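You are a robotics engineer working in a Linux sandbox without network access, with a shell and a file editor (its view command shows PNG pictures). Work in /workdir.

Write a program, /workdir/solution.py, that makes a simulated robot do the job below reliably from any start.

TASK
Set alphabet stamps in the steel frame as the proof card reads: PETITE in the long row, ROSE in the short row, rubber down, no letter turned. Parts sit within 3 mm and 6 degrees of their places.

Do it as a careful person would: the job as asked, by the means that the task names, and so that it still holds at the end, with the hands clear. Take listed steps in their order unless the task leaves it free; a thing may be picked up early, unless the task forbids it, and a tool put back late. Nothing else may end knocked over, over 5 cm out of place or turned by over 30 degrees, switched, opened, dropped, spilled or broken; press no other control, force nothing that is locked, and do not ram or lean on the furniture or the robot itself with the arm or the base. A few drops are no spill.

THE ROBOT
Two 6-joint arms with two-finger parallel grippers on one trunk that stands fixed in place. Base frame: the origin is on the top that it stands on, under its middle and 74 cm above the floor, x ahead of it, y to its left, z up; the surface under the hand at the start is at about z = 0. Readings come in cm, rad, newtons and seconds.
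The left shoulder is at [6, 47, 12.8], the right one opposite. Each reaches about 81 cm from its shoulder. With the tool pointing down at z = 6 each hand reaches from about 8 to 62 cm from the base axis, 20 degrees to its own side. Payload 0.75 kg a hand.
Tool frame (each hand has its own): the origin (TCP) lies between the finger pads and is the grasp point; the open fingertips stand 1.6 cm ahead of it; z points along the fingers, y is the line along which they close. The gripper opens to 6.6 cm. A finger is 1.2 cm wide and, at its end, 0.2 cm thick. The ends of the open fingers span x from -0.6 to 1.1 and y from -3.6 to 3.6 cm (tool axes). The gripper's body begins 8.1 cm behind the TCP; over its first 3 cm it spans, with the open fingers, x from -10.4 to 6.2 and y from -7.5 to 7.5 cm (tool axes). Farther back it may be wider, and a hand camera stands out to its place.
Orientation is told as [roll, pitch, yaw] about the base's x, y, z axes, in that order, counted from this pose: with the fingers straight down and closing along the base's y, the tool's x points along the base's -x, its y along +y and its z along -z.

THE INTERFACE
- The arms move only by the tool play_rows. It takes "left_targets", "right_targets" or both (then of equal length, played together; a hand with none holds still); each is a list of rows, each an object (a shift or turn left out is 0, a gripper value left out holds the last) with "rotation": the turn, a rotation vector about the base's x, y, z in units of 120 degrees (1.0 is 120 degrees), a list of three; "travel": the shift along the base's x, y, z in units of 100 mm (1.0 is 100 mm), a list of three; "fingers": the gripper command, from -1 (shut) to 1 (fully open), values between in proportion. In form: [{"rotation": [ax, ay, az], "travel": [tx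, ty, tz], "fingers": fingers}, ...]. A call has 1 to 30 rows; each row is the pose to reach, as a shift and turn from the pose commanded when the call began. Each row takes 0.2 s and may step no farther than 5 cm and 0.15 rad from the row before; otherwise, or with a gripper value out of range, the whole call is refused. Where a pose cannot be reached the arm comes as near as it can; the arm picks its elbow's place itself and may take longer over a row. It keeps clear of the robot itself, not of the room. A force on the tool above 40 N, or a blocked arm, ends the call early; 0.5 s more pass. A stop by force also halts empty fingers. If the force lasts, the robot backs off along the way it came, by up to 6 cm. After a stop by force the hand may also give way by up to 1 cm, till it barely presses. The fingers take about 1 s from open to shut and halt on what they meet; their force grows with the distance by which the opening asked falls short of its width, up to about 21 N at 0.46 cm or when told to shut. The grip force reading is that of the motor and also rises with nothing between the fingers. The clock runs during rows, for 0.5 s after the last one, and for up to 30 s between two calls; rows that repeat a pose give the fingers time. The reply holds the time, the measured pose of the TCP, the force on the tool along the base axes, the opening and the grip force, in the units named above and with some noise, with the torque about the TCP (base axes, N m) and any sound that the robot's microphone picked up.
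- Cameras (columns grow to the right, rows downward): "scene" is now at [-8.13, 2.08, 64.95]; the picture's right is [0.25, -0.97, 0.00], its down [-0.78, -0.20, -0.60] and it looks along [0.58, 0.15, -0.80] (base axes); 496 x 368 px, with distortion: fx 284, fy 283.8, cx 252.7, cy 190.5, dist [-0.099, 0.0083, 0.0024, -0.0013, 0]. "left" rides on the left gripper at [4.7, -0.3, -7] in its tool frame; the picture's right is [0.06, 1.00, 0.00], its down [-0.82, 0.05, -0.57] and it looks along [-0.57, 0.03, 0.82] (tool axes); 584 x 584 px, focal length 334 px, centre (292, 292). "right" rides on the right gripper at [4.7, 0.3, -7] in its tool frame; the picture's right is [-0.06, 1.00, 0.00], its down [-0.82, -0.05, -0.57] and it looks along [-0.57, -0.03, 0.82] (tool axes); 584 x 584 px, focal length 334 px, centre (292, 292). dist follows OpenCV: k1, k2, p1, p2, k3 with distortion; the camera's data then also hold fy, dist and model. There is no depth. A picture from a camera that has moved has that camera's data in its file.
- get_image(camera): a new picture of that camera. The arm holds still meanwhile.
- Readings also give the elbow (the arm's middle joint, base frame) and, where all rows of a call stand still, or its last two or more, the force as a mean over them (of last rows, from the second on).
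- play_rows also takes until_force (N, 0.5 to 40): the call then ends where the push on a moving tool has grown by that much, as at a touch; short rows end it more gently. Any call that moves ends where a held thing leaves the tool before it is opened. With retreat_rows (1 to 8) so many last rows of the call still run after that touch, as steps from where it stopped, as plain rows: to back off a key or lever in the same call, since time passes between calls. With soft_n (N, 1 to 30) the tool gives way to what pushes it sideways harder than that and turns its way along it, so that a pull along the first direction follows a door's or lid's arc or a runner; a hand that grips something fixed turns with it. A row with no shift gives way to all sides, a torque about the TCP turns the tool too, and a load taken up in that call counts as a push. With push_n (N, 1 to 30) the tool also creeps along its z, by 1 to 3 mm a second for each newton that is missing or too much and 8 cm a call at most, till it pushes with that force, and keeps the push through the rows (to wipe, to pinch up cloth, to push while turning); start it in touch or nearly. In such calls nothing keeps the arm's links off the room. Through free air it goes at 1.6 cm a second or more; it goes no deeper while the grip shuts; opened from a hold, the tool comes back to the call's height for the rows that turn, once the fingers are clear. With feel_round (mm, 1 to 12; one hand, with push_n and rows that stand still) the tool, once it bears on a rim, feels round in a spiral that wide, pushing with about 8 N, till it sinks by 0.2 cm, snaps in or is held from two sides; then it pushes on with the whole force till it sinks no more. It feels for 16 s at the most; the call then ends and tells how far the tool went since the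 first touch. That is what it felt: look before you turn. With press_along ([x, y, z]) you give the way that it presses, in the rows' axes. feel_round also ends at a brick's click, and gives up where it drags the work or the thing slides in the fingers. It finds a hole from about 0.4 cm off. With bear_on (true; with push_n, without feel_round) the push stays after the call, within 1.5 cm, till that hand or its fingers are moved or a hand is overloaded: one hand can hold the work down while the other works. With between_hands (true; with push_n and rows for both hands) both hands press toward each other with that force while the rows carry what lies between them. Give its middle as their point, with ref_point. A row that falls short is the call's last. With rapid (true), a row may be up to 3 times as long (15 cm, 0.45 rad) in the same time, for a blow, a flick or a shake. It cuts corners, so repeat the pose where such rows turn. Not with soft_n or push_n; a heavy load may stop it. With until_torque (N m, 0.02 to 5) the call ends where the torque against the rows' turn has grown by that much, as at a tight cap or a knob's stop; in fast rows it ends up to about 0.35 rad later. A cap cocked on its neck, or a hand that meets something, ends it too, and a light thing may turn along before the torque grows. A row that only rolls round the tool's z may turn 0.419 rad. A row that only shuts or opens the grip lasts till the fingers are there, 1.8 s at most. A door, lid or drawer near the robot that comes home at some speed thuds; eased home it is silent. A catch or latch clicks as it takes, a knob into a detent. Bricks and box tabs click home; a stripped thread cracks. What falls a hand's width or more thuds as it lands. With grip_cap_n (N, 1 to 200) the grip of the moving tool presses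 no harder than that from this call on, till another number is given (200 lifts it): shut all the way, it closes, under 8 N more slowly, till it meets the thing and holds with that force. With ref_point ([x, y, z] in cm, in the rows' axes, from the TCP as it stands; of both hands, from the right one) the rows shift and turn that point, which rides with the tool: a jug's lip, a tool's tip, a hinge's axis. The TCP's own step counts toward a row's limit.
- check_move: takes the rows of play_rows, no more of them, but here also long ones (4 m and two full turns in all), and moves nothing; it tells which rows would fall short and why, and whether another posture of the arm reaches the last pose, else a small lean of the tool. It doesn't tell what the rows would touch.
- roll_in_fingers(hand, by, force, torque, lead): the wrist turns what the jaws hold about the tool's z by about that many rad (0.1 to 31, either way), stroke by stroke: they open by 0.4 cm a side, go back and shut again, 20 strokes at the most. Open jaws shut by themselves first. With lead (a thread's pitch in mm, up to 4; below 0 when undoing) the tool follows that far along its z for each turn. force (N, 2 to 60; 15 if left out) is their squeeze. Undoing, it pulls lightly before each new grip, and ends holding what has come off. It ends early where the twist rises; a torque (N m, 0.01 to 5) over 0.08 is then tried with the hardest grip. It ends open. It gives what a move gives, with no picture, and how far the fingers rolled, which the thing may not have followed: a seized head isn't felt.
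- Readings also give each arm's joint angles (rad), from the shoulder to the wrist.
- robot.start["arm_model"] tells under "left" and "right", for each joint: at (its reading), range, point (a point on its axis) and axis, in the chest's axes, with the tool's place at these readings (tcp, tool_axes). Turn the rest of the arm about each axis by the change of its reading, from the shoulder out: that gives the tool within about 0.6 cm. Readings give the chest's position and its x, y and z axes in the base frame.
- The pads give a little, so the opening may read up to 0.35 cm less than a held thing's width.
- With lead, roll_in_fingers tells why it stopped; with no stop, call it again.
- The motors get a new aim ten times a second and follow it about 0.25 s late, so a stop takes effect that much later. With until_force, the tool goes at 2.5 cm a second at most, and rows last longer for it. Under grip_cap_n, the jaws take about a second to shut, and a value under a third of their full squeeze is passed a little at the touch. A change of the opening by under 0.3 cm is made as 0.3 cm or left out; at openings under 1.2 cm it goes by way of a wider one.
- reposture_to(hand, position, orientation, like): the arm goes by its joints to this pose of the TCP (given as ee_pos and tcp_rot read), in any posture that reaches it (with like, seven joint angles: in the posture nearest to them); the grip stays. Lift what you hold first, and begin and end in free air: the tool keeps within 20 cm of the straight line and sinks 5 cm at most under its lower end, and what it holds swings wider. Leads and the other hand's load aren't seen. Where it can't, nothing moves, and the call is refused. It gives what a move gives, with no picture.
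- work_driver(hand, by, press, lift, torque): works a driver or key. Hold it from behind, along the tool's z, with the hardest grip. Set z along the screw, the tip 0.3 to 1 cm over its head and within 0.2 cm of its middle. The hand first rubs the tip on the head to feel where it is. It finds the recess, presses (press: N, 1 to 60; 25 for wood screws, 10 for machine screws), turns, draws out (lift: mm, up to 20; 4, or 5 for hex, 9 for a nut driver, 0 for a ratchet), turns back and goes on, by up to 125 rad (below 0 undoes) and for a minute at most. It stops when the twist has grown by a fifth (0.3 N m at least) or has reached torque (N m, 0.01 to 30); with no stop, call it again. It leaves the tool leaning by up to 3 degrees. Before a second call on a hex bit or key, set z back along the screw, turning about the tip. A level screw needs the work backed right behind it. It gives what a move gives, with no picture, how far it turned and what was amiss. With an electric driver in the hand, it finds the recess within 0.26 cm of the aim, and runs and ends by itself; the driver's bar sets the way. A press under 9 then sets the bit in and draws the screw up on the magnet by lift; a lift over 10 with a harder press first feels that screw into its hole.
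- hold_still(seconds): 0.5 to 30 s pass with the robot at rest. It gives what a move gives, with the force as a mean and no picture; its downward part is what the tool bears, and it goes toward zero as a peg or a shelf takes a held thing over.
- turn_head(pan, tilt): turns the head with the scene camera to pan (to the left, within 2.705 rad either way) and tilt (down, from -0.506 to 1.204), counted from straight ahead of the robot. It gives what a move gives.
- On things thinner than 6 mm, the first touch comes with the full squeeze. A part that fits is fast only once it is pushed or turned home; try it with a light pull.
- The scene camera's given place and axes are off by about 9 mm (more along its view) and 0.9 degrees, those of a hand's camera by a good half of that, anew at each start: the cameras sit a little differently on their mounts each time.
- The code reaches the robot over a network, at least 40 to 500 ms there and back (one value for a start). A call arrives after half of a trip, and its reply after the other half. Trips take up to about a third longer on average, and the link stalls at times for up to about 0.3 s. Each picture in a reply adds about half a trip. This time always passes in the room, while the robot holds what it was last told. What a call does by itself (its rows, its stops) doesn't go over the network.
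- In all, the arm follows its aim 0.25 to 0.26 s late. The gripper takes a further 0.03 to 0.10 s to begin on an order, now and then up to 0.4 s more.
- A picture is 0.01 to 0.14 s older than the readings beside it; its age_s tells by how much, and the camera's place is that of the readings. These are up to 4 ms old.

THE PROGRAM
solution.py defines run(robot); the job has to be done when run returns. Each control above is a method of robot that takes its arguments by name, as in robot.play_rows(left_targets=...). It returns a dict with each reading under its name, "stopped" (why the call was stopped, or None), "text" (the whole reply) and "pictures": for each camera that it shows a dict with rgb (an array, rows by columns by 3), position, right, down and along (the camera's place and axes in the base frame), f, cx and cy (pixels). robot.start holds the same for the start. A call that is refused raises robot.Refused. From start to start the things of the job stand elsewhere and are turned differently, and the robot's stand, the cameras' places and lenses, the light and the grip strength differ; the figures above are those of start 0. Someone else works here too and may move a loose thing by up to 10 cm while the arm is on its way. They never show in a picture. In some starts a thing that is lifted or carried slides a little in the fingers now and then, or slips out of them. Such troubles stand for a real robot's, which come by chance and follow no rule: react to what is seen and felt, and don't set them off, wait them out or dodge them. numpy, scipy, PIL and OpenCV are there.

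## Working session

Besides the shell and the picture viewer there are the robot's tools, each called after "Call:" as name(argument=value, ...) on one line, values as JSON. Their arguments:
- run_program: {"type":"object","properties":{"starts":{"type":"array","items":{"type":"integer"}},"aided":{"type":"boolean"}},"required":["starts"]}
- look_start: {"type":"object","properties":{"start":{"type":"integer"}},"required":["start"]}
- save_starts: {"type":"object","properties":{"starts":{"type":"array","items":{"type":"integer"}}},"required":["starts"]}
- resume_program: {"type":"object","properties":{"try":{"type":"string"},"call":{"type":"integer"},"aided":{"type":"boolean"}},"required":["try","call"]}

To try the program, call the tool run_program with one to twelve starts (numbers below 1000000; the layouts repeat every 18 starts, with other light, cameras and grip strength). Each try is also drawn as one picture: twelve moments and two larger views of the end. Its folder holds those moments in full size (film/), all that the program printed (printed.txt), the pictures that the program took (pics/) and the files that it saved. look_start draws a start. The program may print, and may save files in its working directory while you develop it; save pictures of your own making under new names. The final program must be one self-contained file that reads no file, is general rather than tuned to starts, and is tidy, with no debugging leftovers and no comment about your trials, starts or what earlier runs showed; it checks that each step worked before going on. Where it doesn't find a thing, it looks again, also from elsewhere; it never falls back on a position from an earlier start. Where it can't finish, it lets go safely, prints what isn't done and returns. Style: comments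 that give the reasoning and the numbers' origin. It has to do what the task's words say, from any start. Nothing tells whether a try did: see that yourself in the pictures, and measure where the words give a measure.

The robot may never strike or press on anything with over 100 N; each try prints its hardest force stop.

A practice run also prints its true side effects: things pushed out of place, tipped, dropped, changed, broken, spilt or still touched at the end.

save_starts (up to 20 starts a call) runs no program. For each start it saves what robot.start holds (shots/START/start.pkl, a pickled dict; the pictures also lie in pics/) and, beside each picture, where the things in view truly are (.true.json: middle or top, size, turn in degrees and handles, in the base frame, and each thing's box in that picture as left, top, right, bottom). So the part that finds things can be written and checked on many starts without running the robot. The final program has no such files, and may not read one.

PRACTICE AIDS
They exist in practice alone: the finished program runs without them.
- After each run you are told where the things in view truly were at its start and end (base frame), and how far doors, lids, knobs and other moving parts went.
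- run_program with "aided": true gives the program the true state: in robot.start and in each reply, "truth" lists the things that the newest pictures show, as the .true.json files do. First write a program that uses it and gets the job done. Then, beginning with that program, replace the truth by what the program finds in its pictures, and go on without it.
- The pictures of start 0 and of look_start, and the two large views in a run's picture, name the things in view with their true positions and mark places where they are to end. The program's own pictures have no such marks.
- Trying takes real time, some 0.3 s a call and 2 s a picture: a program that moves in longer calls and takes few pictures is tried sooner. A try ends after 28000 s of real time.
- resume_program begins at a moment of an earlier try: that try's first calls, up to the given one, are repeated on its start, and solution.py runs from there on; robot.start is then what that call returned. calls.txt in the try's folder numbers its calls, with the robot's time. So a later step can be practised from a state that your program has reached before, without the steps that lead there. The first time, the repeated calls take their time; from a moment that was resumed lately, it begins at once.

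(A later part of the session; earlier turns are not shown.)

View /workdir/v/scenes0.png

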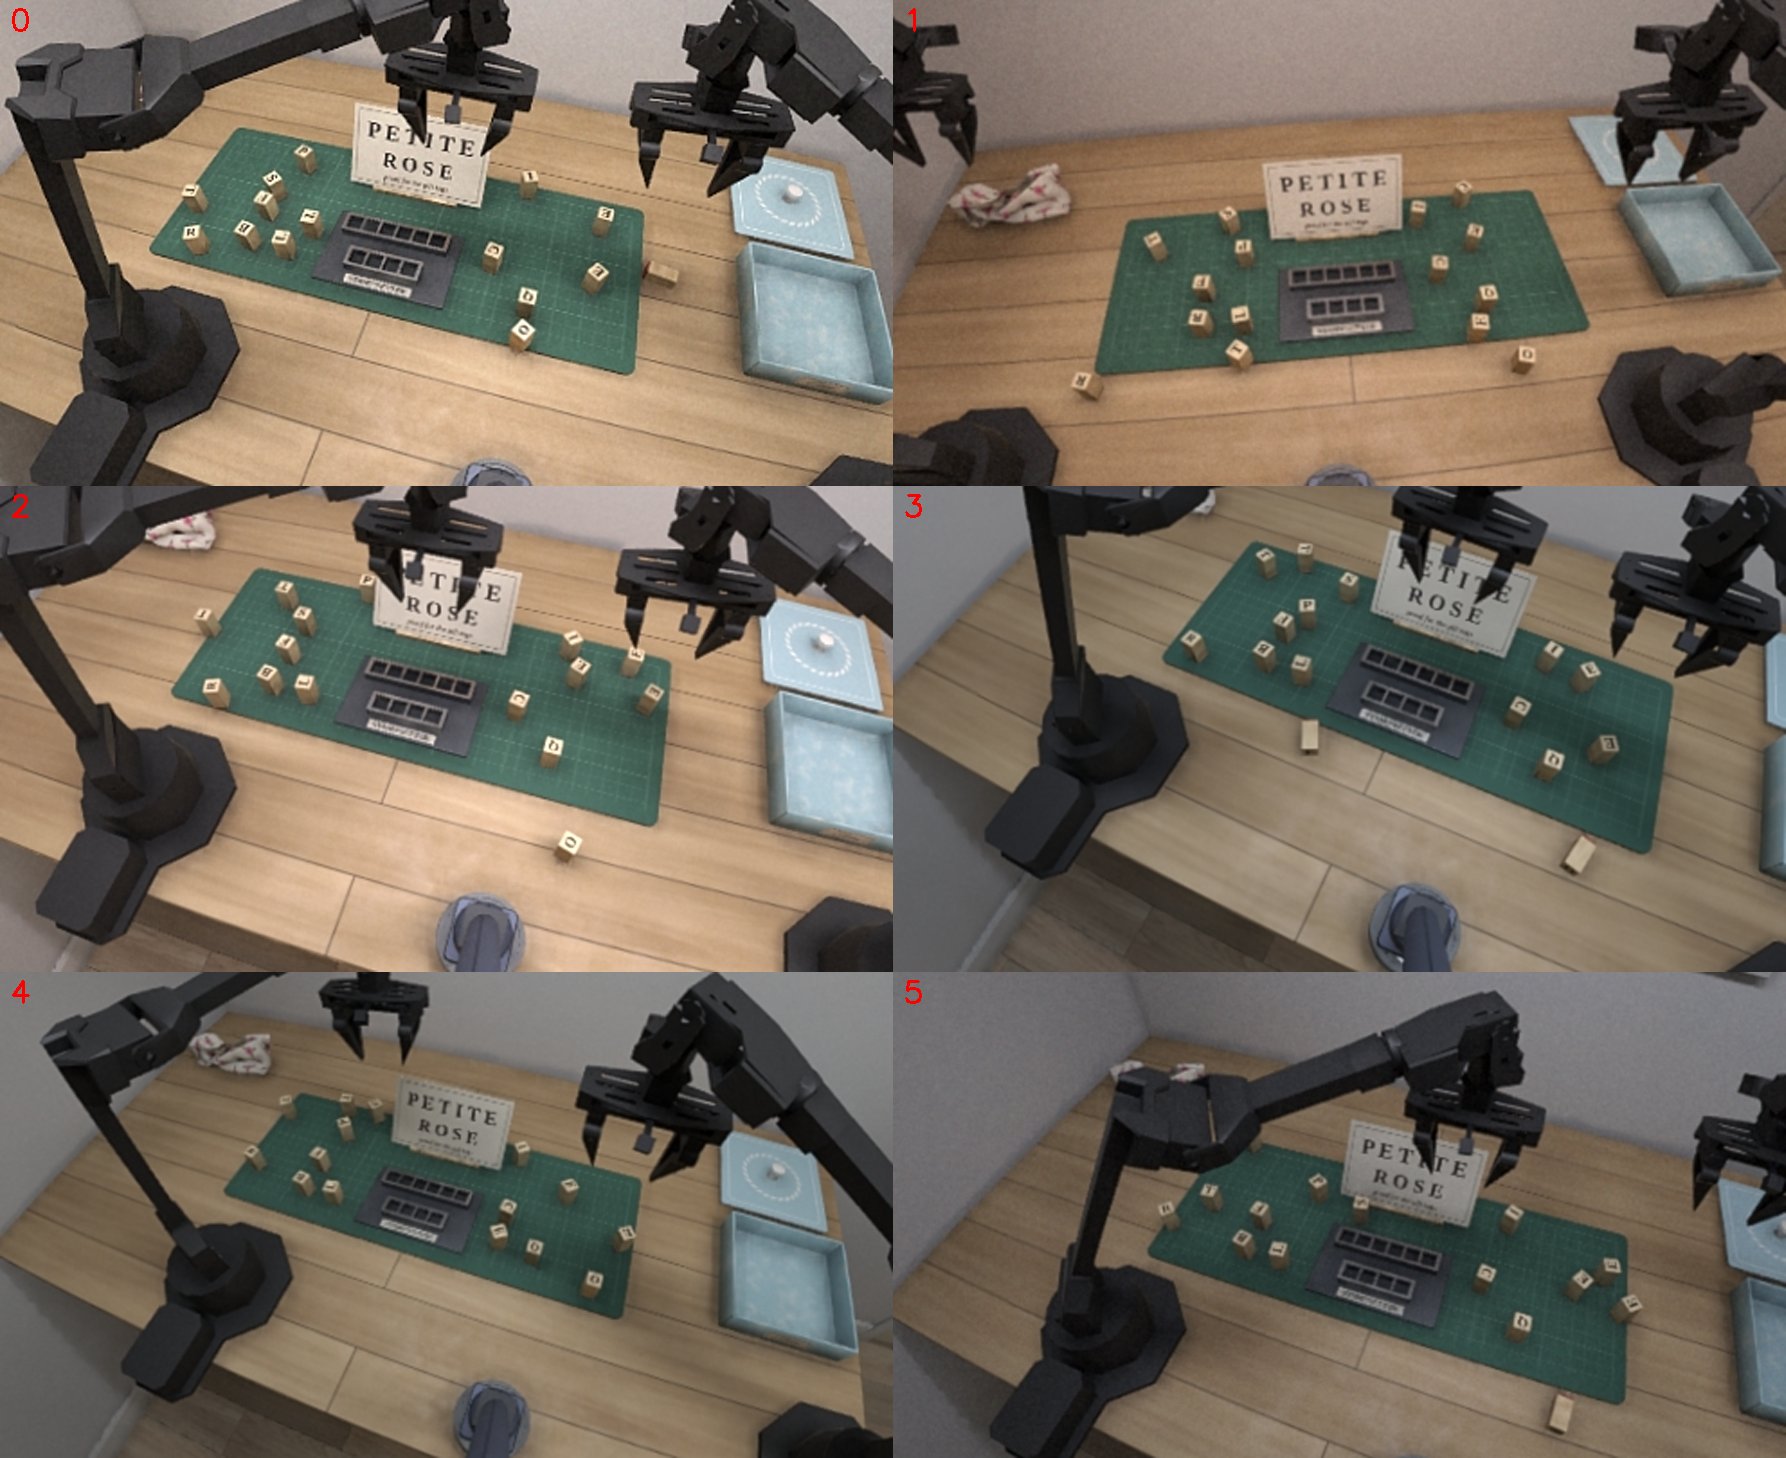

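View /workdir/v/scenes1.png

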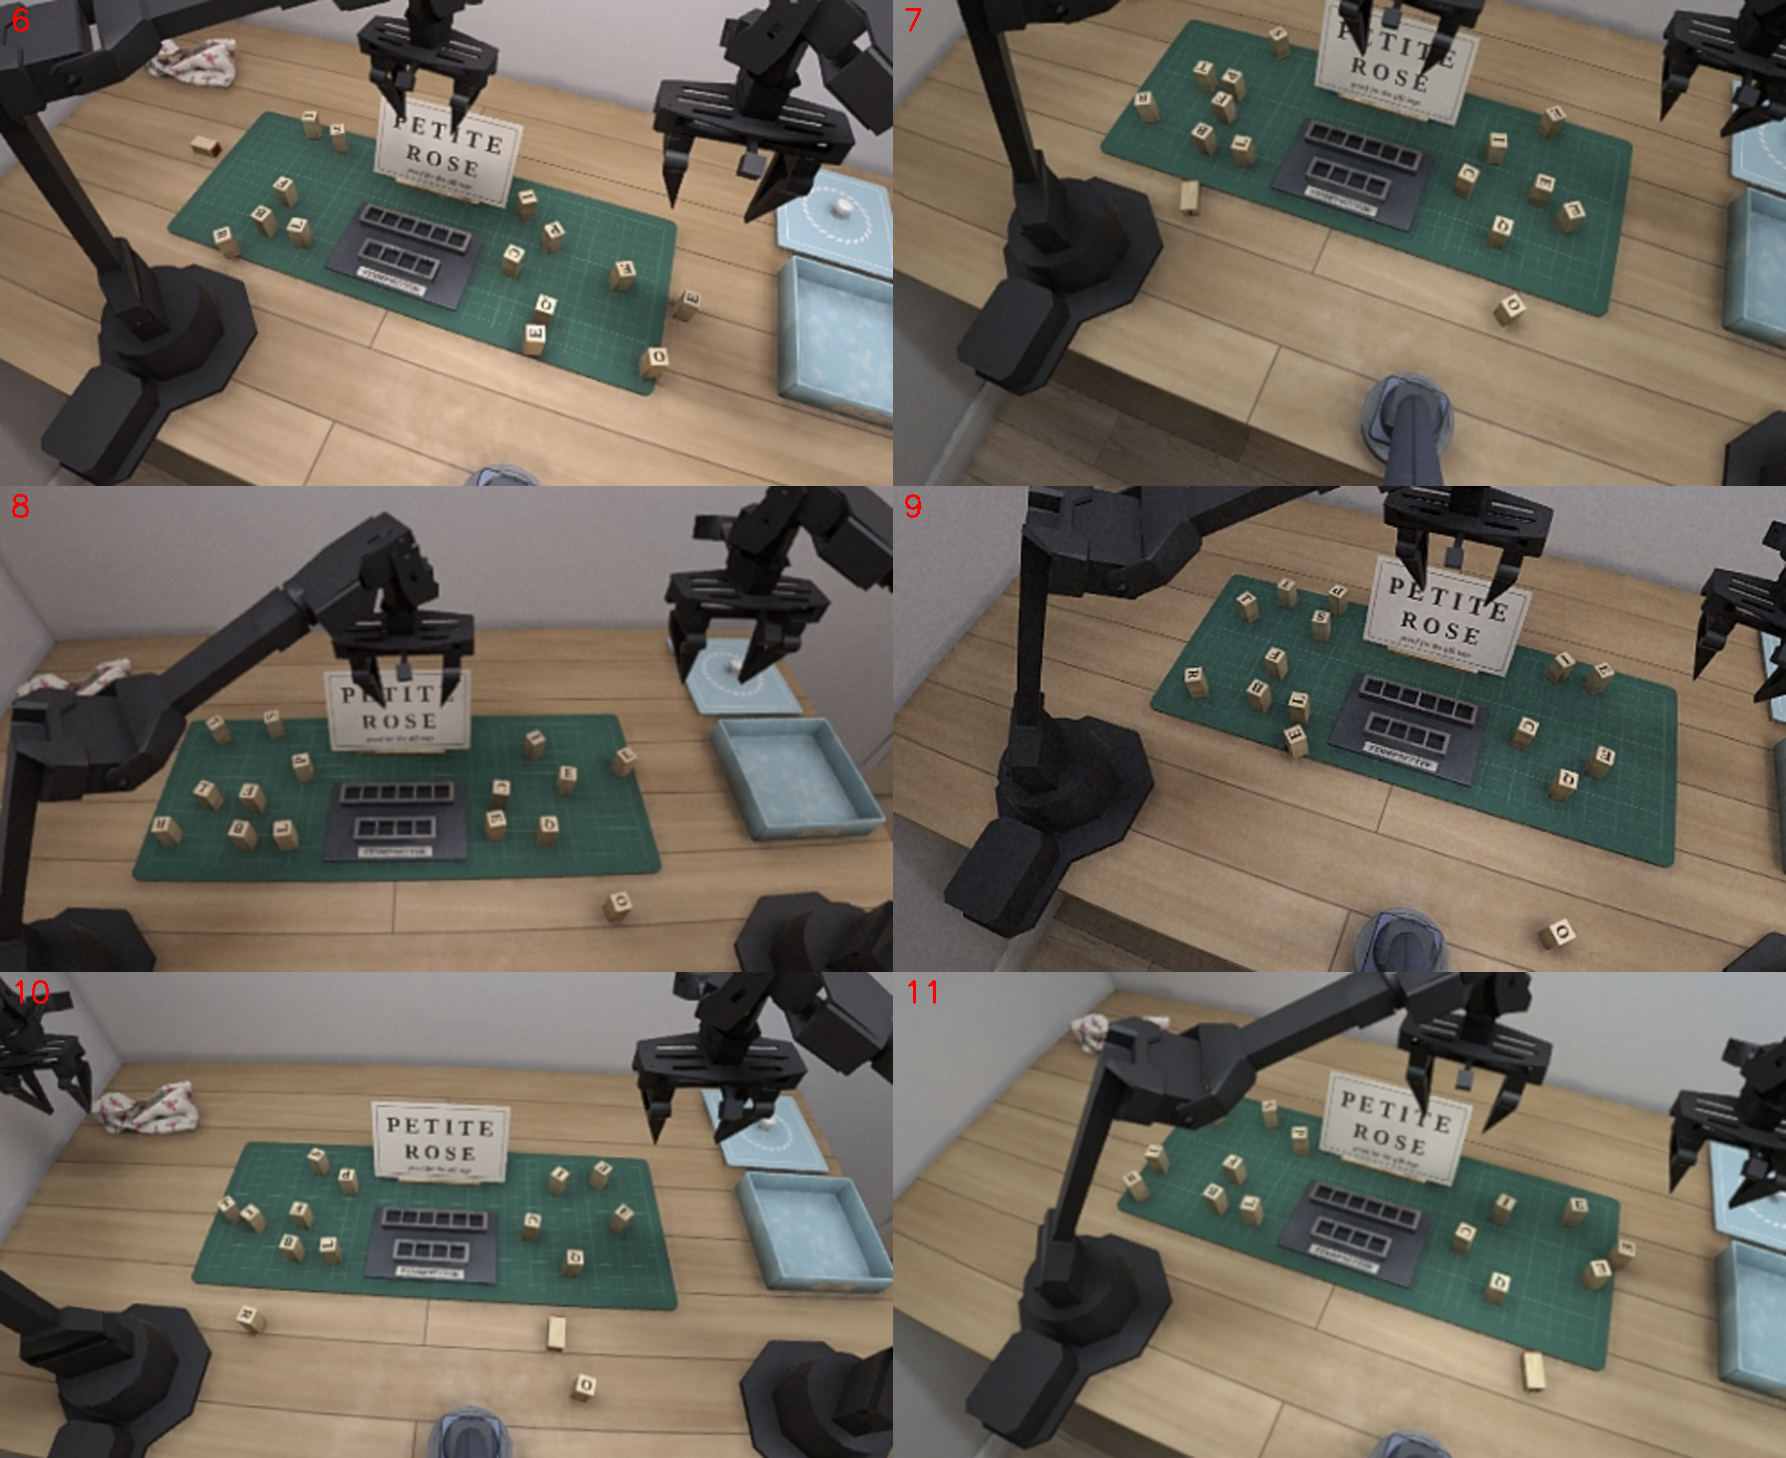

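View /workdir/v/scenes2.png

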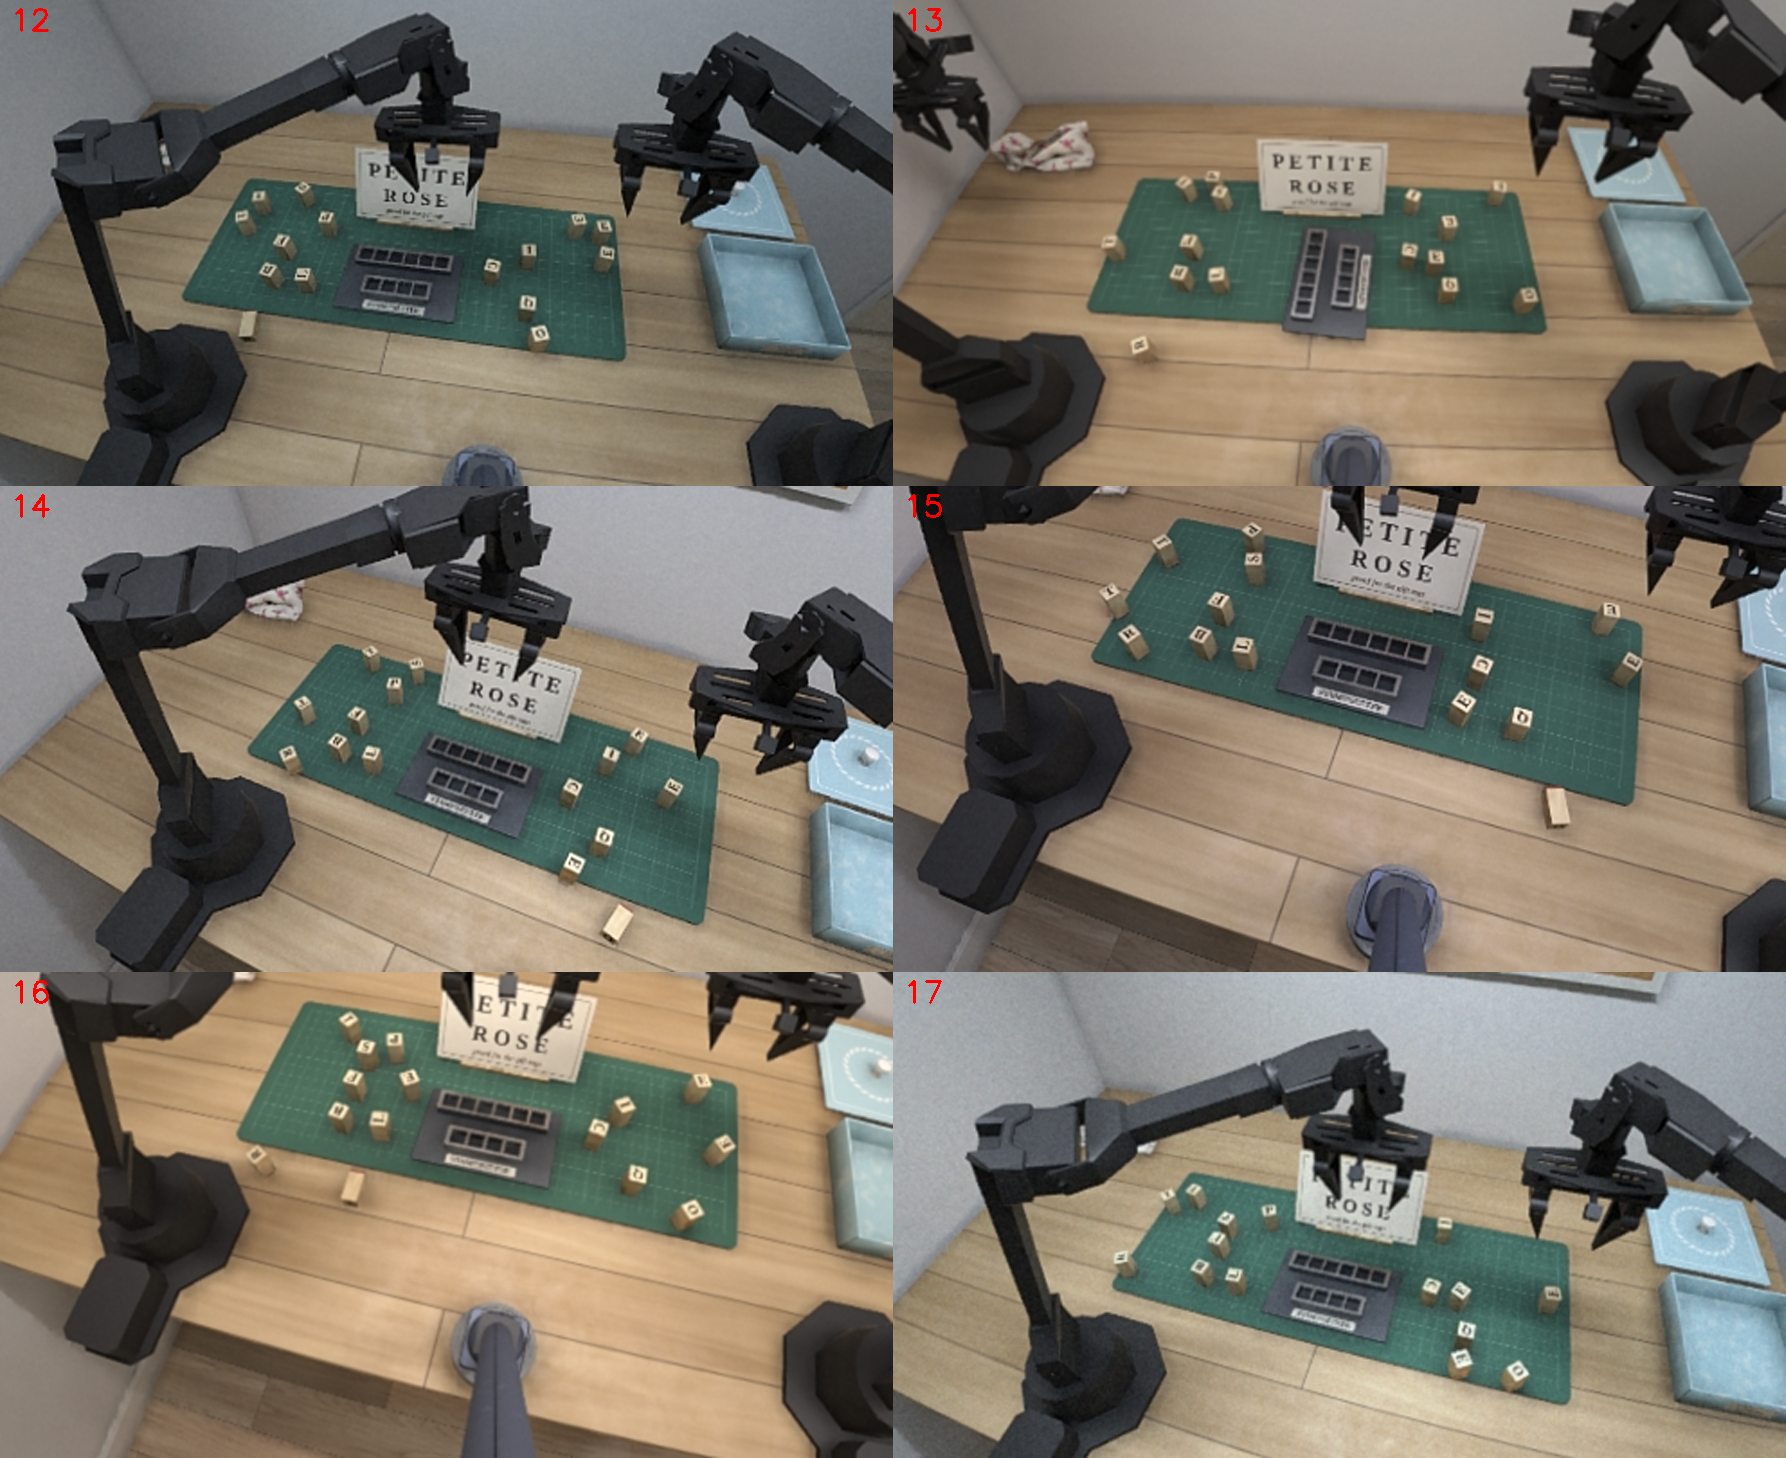

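```bash
cd /workdir; cat > solution.py <<'E'
import numpy as np, pickle, time, os
from scipy.spatial.transform import Rotation as Rot
R0=np.diag([-1.,1,-1])
def run(robot):
    print(os.getcwd(), os.listdir('.'))
    st={'r':robot.start}; log=[]
    def pose(h):
        r=st['r']; return np.array(r[h+'_ee_pos']), Rot.from_euler('xyz',r[h+'_tcp_rot']).as_matrix()@R0
    def go(h,p,rpy,f=None,step=3.0,hold=1):
        p0,Ra=pose(h); Rb=Rot.from_euler('xyz',rpy).as_matrix()@R0
        d=np.array(p)-p0; w=Rot.from_matrix(Rb@Ra.T).as_rotvec()
        n=int(max(np.linalg.norm(d)/step,np.linalg.norm(w)/0.14))+1
        rows=[dict(travel=list(d*min(1,k/n)/10),rotation=list(w*min(1,k/n)/np.radians(120))) for k in range(1,n+1+hold)]
        if f is not None:
            for r in rows: r['fingers']=f
        t=time.time()
        st['r']=robot.play_rows(**{h+'_targets':rows})
        print('go',h,p,rpy,'->',st['r'][h+'_ee_pos'],st['r'][h+'_tcp_rot'],st['r'][h+'_force'],st['r']['clock'],list(st['r']['pictures']),round(time.time()-t,2))
        log.append(('go',h,p,rpy,st['r']))
    def pic(c):
        t=time.time(); r=robot.get_image(camera=c); log.append(('pic',c,r,st['r'])); print('pic',time.time()-t); return r
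    go('left',[29.4,22,16],[0,0,0])
    print(st['r']['text']); print(st['r'].keys())
    go('left',[29.4,22,16],[0,0,0])
    go('left',[29.4,22,16],[0,0,0])
    r=pic('left'); print(r.keys(), r['text'])
    for k in range(3): go('left',[29.4,22,9],[0,0,0])
    pic('left')
    for k in range(3): go('left',[29.4,22,9],[0,0,-1.57])
    pic('left')
    for k in range(3): go('left',[30.6,34.6,10],[0,0,-1.5])
    pic('left')
    for k in range(4): go('left',[30.6,34.6,7.5],[0,0,-1.5])
    pic('left')
    for k in range(3): go('left',[30.6,34.6,4.8],[0,0,-1.5],f=0.4)
    pic('left')
    st['r']=robot.play_rows(left_targets=[dict(fingers=-1)]); print(st['r']['text'])
    pic('left')
    for k in range(2): go('left',[30.6,34.6,9],[0,0,-1.5])
    pic('left')
    for k in range(3): go('left',[32.5,23.4,8.5],[0,0,-1.57])
    pic('left')
    pic('scene')
    for k in range(3): go('right',[21,0.7,10],[0,0,1.05])
    pic('right')
    r=robot.check_move(right_targets=[dict(travel=[3,2,0])]); print(r)
    r=robot.reposture_to(hand='right',position=[30,-20,20],orientation=[0,0,0]); print(r['text'])
    r=robot.hold_still(seconds=2); print(r['text'])
    pickle.dump(log,open('log.pkl','wb'))
E
```

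```text
(no output)
```

Call:
run_program(starts=[0], aided=true)

```text
start 0: the program ran to its end; ended at 48 s after 42 calls; force stops 0; side effects: letter t2 is still touched; picture: runs/003_start0/film.png
truly, at the start (base frame, cm): steel stamp frame middle [29.4, 22.0, 1.8], turned -90.0 degrees; letter p stamp middle [42.9, 41.3, 2.9], turned -107.0 degrees; letter e stamp middle [43.1, -8.0, 2.9], turned 86.0 degrees; letter t stamp middle [30.3, 55.0, 2.9], turned -168.0 degrees; letter i stamp middle [47.4, 4.4, 2.9], turned -68.0 degrees; letter t stamp middle [30.6, 34.6, 2.9], turned -176.0 degrees; letter e stamp middle [32.4, -7.8, 2.9], turned 56.0 degrees; letter r stamp middle [23.2, 50.3, 2.9], turned -65.0 degrees; letter o stamp middle [21.0, 0.7, 2.9], turned 151.0 degrees; letter s stamp middle [36.0, 43.5, 2.9], turned -122.0 degrees; letter e stamp middle [37.1, -17.8, 1.1], turned 84.0 degrees; letter c stamp middle [32.0, 7.0, 2.9], turned 170.0 degrees; green craft board middle [35.0, 22.0, 0.3], turned -90.0 degrees; proof card middle [45.1, 22.0, 6.8], turned -90.0 degrees; letter q stamp middle [26.0, 1.0, 2.9], turned 89.0 degrees; letter l stamp middle [26.0, 37.0, 2.9], turned 7.0 degrees
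truly, at the end (base frame, cm): steel stamp frame middle [29.4, 22.0, 1.8], turned -90.0 degrees; letter p stamp middle [42.9, 41.3, 2.9], turned -107.0 degrees; letter e stamp middle [43.1, -8.0, 2.9], turned 86.0 degrees; letter t stamp middle [30.3, 55.0, 2.9], turned -168.0 degrees; letter i stamp middle [47.4, 4.4, 2.9], turned -68.0 degrees; letter t stamp middle [33.0, 23.1, 6.8], turned -180.0 degrees; letter e stamp middle [32.4, -7.8, 2.9], turned 56.0 degrees; letter r stamp middle [23.2, 50.3, 2.9], turned -65.0 degrees; letter o stamp middle [21.0, 0.7, 2.9], turned 151.0 degrees; letter s stamp middle [36.0, 43.5, 2.9], turned -123.0 degrees; letter e stamp middle [37.1, -17.8, 1.1], turned 84.0 degrees; green craft board middle [35.0, 22.0, 0.3], turned -90.0 degrees; proof card middle [45.1, 22.0, 6.8], turned -90.0 degrees; letter l stamp middle [26.0, 37.0, 2.9], turned 7.0 degrees; letter c stamp middle [32.0, 7.0, 2.9], turned 170.0 degrees; letter f stamp middle [32.0, 43.0, 2.9], turned 84.0 degrees
, 4.6], 'yaw': 151.0, 'tilt': 0, 'foot_top_z': [0.6, 5.2]}, {'name': 'letter s stamp', 'centre': [36.0, 43.5, 2.9], 'size': [2.2, 2.2, 4.6], 'yaw': -123.0, 'tilt': 0, 'foot_top_z': [0.6, 5.2]}, {'name': 'letter e stamp', 'centre': [37.1, -17.8, 1.1], 'size': [2.2, 2.2, 4.6], 'yaw': 84.0, 'tilt': 90, 'foot_top_z': [0.0, 2.2]}, {'name': 'green craft board', 'centre': [35.0, 22.0, 0.3], 'size': [74.0, 29.0, 0.6], 'yaw': -90.0, 'tilt': 0, 'foot_top_z': [0.0, 0.6]}, {'name': 'letter q stamp', 'centre': [26.0, 1.0, 2.9], 'size': [2.2, 2.2, 4.6], 'yaw': 89.0, 'tilt': 0, 'foot_top_z': [0.6, 5.2]}, {'name': 'proof card', 'centre': [45.1, 22.0, 6.8], 'size': [22.0, 7.8, 12.4], 'yaw': -90.0, 'tilt': 0, 'foot_top_z': [0.6, 13.0]}, {'name': 'letter c stamp', 'centre':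 [32.0, 7.0, 2.9], 'size': [2.2, 2.2, 4.6], 'yaw': 170.0, 'tilt': 0, 'foot_top_z': [0.6, 5.2]}, {'name': 'letter l stamp', 'centre': [26.0, 37.0, 2.9], 'size': [2.2, 2.2, 4.6], 'yaw': 7.0, 'tilt': 0, 'foot_top_z': [0.6, 5.2]}], 'pictures': {}}
clock: 45.5
left_ee_pos: [32.54, 23.26, 8.64]
left_tcp_rot: [0.003, -0.004, -1.569]
left_force: [-1.3, 2.6, -0.6]
left_moment: [0.02, -0.03, -0.07]
left_finger_gap: 2.11
left_gripper_force: 21.0
left_joint angles: [0.73, 0.093, 0.0, 1.944, 0.0, 1.098, -0.841]
left_elbow: [12.5, 41.2, 42.11]
right_ee_pos: [30.02, -19.82, 19.13]
right_tcp_rot: [-0.014, 0.016, 0.011]
right_force: [3.4, 4.1, 1.5]
right_moment: [0.03, 0.04, 0.05]
right_finger_gap: 6.6
right_gripper_force: 0.0
right_joint angles: [0.846, 0.031, 0.0, 1.656, 0.002, 1.477, 0.834]
right_elbow: [10.59, -41.8, 42.6]
chest position: [-0.01, 0.01, 12.81]
chest axes: [[1.0, 0.0, 0.0], [0.0, 1.0, 0.0], [0.0, 0.0, 1.0]]
head pan, tilt: [0.258, 0.93]
clock: 48.3
left_ee_pos: [32.53, 23.23, 8.66]
left_tcp_rot: [0.003, -0.004, -1.569]
left_force: [-1.3, 0.8, -0.2]
left_mean force: [-1.21, 1.89, -0.14]
left_moment: [0.01, -0.05, -0.09]
left_finger_gap: 2.11
left_gripper_force: 21.1
left_joint angles: [0.73, 0.093, 0.0, 1.944, 0.0, 1.098, -0.84]
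left_elbow: [12.5, 41.2, 42.11]
right_ee_pos: [29.94, -19.91, 19.08]
right_tcp_rot: [-0.016, 0.018, 0.009]
right_force: [3.5, 3.8, 1.4]
right_mean force: [3.94, 4.35, 1.23]
right_moment: [0.03, 0.07, 0.06]
right_finger_gap: 6.6
right_gripper_force: 0.0
right_joint angles: [0.846, 0.03, 0.0, 1.66, 0.002, 1.475, 0.836]
right_elbow: [10.51, -41.9, 42.61]
chest position: [-0.01, 0.01, 12.81]
chest axes: [[1.0, 0.0, 0.0], [0.0, 1.0, 0.0], [0.0, 0.0, 1.0]]
head pan, tilt: [0.258, 0.93]
```

```bash
cd /workdir; ls runs/003_start0 runs/003_start0/pics | head -60; cut -c1-260 runs/003_start0/printed.txt | grep -v -E "^(right_|chest|head|left_el|left_mom)" | head -90
```

```text
runs/003_start0:
calls.txt
film
film.png
log.pkl
pics
printed.txt
solution.py

runs/003_start0/pics:
000_left.json
000_left.png
000_right.json
000_right.png
000_scene.json
000_scene.png
004_left.json
004_left.png
009_left.json
009_left.png
014_left.json
014_left.png
019_left.json
019_left.png
025_left.json
025_left.png
030_left.json
030_left.png
032_left.json
032_left.png
035_left.json
035_left.png
040_left.json
040_left.png
041_scene.json
041_scene.png
046_right.json
046_right.png
/workdir/runs/003_start0 ['.link', 'solution.py', 'printed.txt', 'pics']
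go left [29.4, 22, 16] [0, 0, 0] -> [29.15, 21.85, 16.12] [0.0, 0.003, -0.004] [3.0, -5.4, 1.4] 1.9 [] 0.88
clock: 1.9
left_ee_pos: [29.15, 21.85, 16.12]
left_tcp_rot: [0.0, 0.003, -0.004]
left_force: [3.0, -5.4, 1.4]
left_finger_gap: 6.6
left_gripper_force: 0.0
left_joint angles: [0.826, -0.031, 0.0, 1.833, 0.003, 1.342, 0.822]
left joints allow a turn about the tool's z of: [3.84, -2.094]
dict_keys(['stopped', 'text', 'clock', 'left_ee_pos', 'left_tcp_rot', 'left_force', 'left_moment', 'left_finger_gap', 'left_gripper_force', 'left_joint angles', 'left_elbow', 'right_ee_pos', 'right_tcp_rot', 'right_force', 'right_moment', 'right_finger_gap', '
go left [29.4, 22, 16] [0, 0, 0] -> [29.33, 21.92, 15.98] [-0.003, 0.0, 0.0] [3.1, -4.2, 0.7] 3.1 [] 0.55
go left [29.4, 22, 16] [0, 0, 0] -> [29.47, 22.14, 15.97] [-0.002, -0.004, 0.003] [3.2, -3.1, 0.8] 4.2 [] 0.54
pic 0.4924933910369873
dict_keys(['stopped', 'text', 'taken', 'truth', 'pictures']) taken
go left [29.4, 22, 9] [0, 0, 0] -> [29.46, 22.08, 9.62] [-0.009, -0.01, 0.002] [0.1, -1.0, 2.1] 6.1 [] 0.79
go left [29.4, 22, 9] [0, 0, 0] -> [29.42, 22.13, 8.83] [0.003, 0.002, 0.002] [-1.3, 1.4, 1.9] 7.3 [] 0.72
go left [29.4, 22, 9] [0, 0, 0] -> [29.4, 22.16, 8.82] [0.005, 0.003, 0.002] [0.1, -0.4, 1.2] 8.5 [] 0.55
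pic 0.4963696002960205
go left [29.4, 22, 9] [0, 0, -1.57] -> [29.07, 22.04, 8.89] [-0.026, 0.007, -1.574] [-3.7, 3.0, -0.6] 12.2 [] 1.65
go left [29.4, 22, 9] [0, 0, -1.57] -> [29.59, 21.94, 8.89] [-0.003, 0.002, -1.573] [0.2, 0.3, -0.1] 13.4 [] 0.76
go left [29.4, 22, 9] [0, 0, -1.57] -> [29.61, 21.94, 8.89] [-0.002, 0.002, -1.571] [2.3, -3.4, -0.3] 14.8 [] 0.65
pic 0.489973783493042
go left [30.6, 34.6, 10] [0, 0, -1.5] -> [30.41, 34.3, 10.29] [0.003, -0.011, -1.503] [2.6, -2.9, 0.1] 17.1 [] 0.96
go left [30.6, 34.6, 10] [0, 0, -1.5] -> [30.49, 34.62, 10.27] [0.002, -0.005, -1.496] [-2.5, 0.1, 1.3] 18.2 [] 0.57
go left [30.6, 34.6, 10] [0, 0, -1.5] -> [30.66, 34.64, 9.91] [0.0, -0.002, -1.499] [-2.1, 0.5, 0.4] 19.4 [] 0.69
pic 0.5122365951538086
go left [30.6, 34.6, 7.5] [0, 0, -1.5] -> [30.78, 34.62, 7.77] [0.004, -0.002, -1.501] [0.3, 0.1, 2.3] 21.0 [] 0.63
go left [30.6, 34.6, 7.5] [0, 0, -1.5] -> [30.62, 34.75, 7.44] [0.003, 0.003, -1.501] [1.0, 1.0, 1.4] 22.1 [] 0.55
go left [30.6, 34.6, 7.5] [0, 0, -1.5] -> [30.54, 34.67, 7.33] [-0.003, 0.002, -1.498] [-1.1, 0.9, 0.5] 23.3 [] 0.57
go left [30.6, 34.6, 7.5] [0, 0, -1.5] -> [30.42, 34.7, 7.36] [-0.011, 0.005, -1.498] [-1.8, 0.6, -0.9] 24.5 [] 0.74
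pic 0.4671640396118164
go left [30.6, 34.6, 4.8] [0, 0, -1.5] -> [30.83, 34.48, 5.2] [0.014, -0.005, -1.496] [0.6, 0.5, 1.9] 26.0 [] 0.74
go left [30.6, 34.6, 4.8] [0, 0, -1.5] -> [30.6, 34.47, 4.75] [0.0, -0.002, -1.503] [-0.5, -0.5, 1.7] 27.3 [] 0.62
go left [30.6, 34.6, 4.8] [0, 0, -1.5] -> [30.6, 34.52, 4.74] [0.0, -0.002, -1.508] [1.2, -1.0, 0.5] 28.4 [] 0.54
pic 0.6469836235046387
clock: 30.2
left_ee_pos: [30.63, 34.65, 4.73]
left_tcp_rot: [0.002, 0.003, -1.501]
left_force: [1.0, -0.8, 4.1]
left_mean force: [0.44, -0.81, 2.3]
left_finger_gap: 2.11
left_gripper_force: 21.3
left_joint angles: [0.468, -0.068, 0.0, 2.3, -0.005, 0.909, -1.031]
left joints allow a turn about the tool's z of: [1.92, -4.014]
pic 0.7250344753265381
go left [30.6, 34.6, 9] [0, 0, -1.5] -> [30.28, 34.72, 8.37] [-0.023, 0.012, -1.503] [-0.1, -0.2, -2.7] 32.1 [] 1.44
go left [30.6, 34.6, 9] [0, 0, -1.5] -> [30.53, 34.62, 8.91] [-0.003, 0.0, -1.503] [-0.6, 0.1, -2.9] 33.2 [] 0.85
pic 0.6267447471618652
go left [32.5, 23.4, 8.5] [0, 0, -1.57] -> [32.75, 23.71, 8.67] [0.012, 0.0, -1.569] [-2.6, 4.1, -0.2] 35.4 [] 1.4
go left [32.5, 23.4, 8.5] [0, 0, -1.57] -> [32.57, 23.42, 8.58] [0.003, -0.003, -1.567] [-2.7, 3.9, -0.3] 36.6 [] 0.83
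go left [32.5, 23.4, 8.5] [0, 0, -1.57] -> [32.52, 23.34, 8.6] [0.003, -0.004, -1.569] [-1.7, 3.9, 0.0] 37.8 [] 0.81
pic 0.6251647472381592
pic 0.5070106983184814
go right [21, 0.7, 10] [0, 0, 1.05] -> [20.87, 0.29, 10.05] [0.014, 0.007, 1.042] [-0.8, -3.1, 0.7] 41.1 [] 1.83
go right [21, 0.7, 10] [0, 0, 1.05] -> [21.02, 0.63, 10.01] [-0.001, 0.003, 1.051] [-3.3, -8.5, -0.8] 42.2 [] 0.75
go right [21, 0.7, 10] [0, 0, 1.05] -> [21.07, 0.83, 10.02] [0.0, -0.005, 1.051] [-0.5, 0.3, 0.9] 43.4 [] 0.72
pic 0.6464767456054688
{'stopped': None, 'text': 'right hand would fall short: row 1 (row 1: the arm is stretched; short by 26.3 cm and 0.0 rad; no clear posture reaches the last pose from here)', 'right hand would fall short': 'row 1 (row 1: the arm is stretched; short by 26.3 cm a
clock: 45.5
left_ee_pos: [32.54, 23.26, 8.64]
left_tcp_rot: [0.003, -0.004, -1.569]
left_force: [-1.3, 2.6, -0.6]
left_finger_gap: 2.11
left_gripper_force: 21.0
left_joint angles: [0.73, 0.093, 0.0, 1.944, 0.0, 1.098, -0.841]
clock: 48.3
left_ee_pos: [32.53, 23.23, 8.66]
left_tcp_rot: [0.003, -0.004, -1.569]
left_force: [-1.3, 0.8, -0.2]
left_mean force: [-1.21, 1.89, -0.14]
left_finger_gap: 2.11
left_gripper_force: 21.1
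left_joint angles: [0.73, 0.093, 0.0, 1.944, 0.0, 1.098, -0.84]
```

View /workdir/runs/003_start0/film.png

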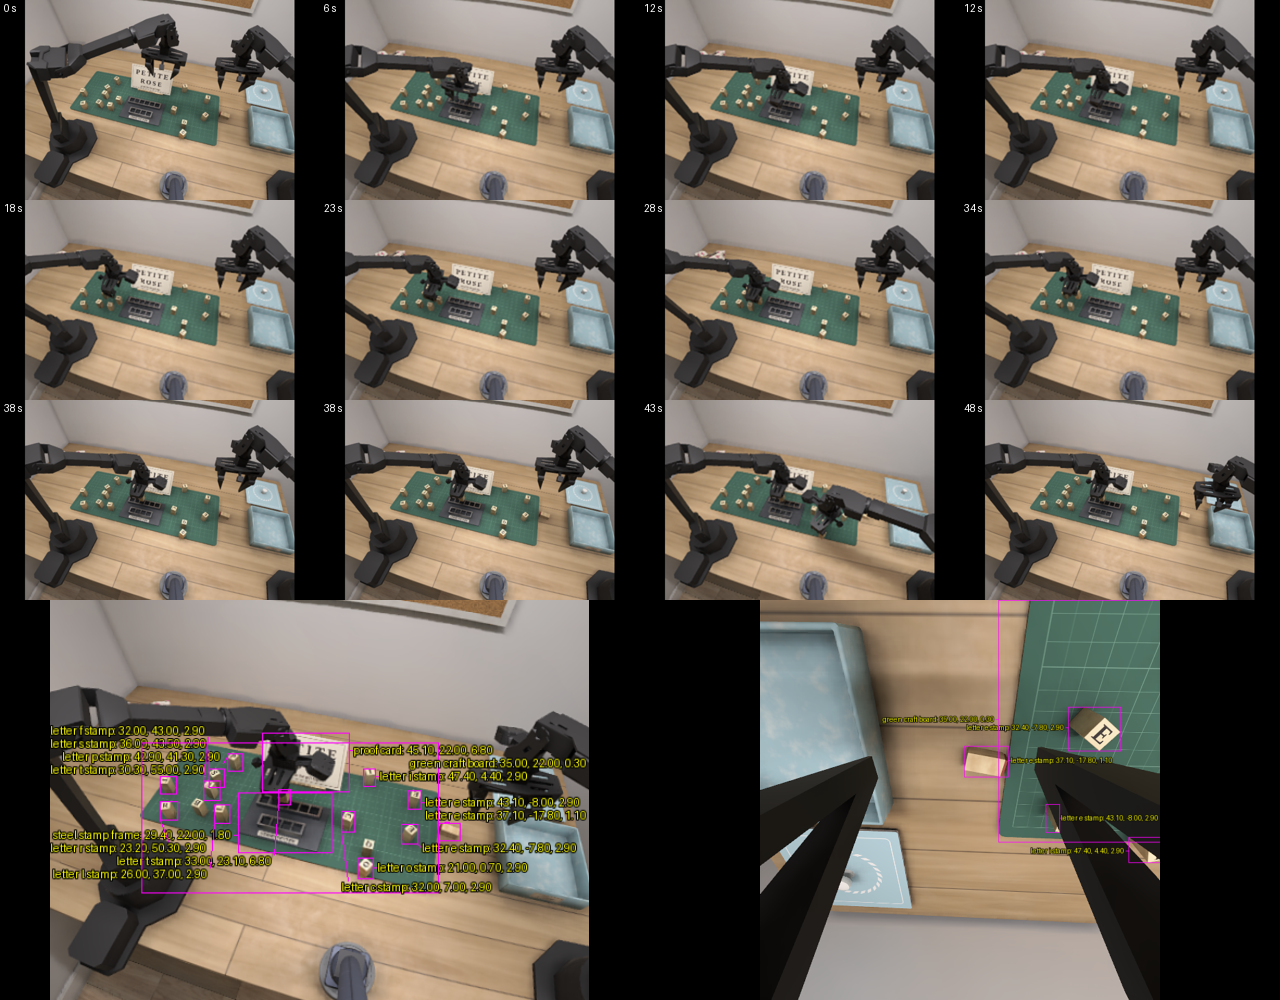

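```bash
cd /workdir; cat > m.py <<'E'
import sys,cv2,numpy as np
# usage: m.py out cols scale files...
out,cols,sc=sys.argv[1],int(sys.argv[2]),float(sys.argv[3])
ims=[]
for f in sys.argv[4:]:
    im=cv2.imread(f); im=cv2.resize(im,None,fx=sc,fy=sc,interpolation=cv2.INTER_AREA if sc<1 else cv2.INTER_CUBIC)
    cv2.putText(im,f.split('/')[-1][:-4],(5,im.shape[0]-8),0,0.5,(0,255,255),1); ims.append(im)
H=max(i.shape[0] for i in ims);W=max(i.shape[1] for i in ims)
ims=[cv2.copyMakeBorder(i,0,H-i.shape[0],0,W-i.shape[1],0) for i in ims]
while len(ims)%cols: ims.append(np.zeros_like(ims[0]))
cv2.imwrite(out,np.vstack([np.hstack(ims[i:i+cols]) for i in range(0,len(ims),cols)]))
E
P=runs/003_start0/pics; python3 m.py v/a.png 3 1 $P/004_left.png $P/009_left.png $P/014_left.png $P/019_left.png $P/025_left.png $P/030_left.png $P/032_left.png $P/040_left.png $P/046_right.png
```

```text
(no output)
```

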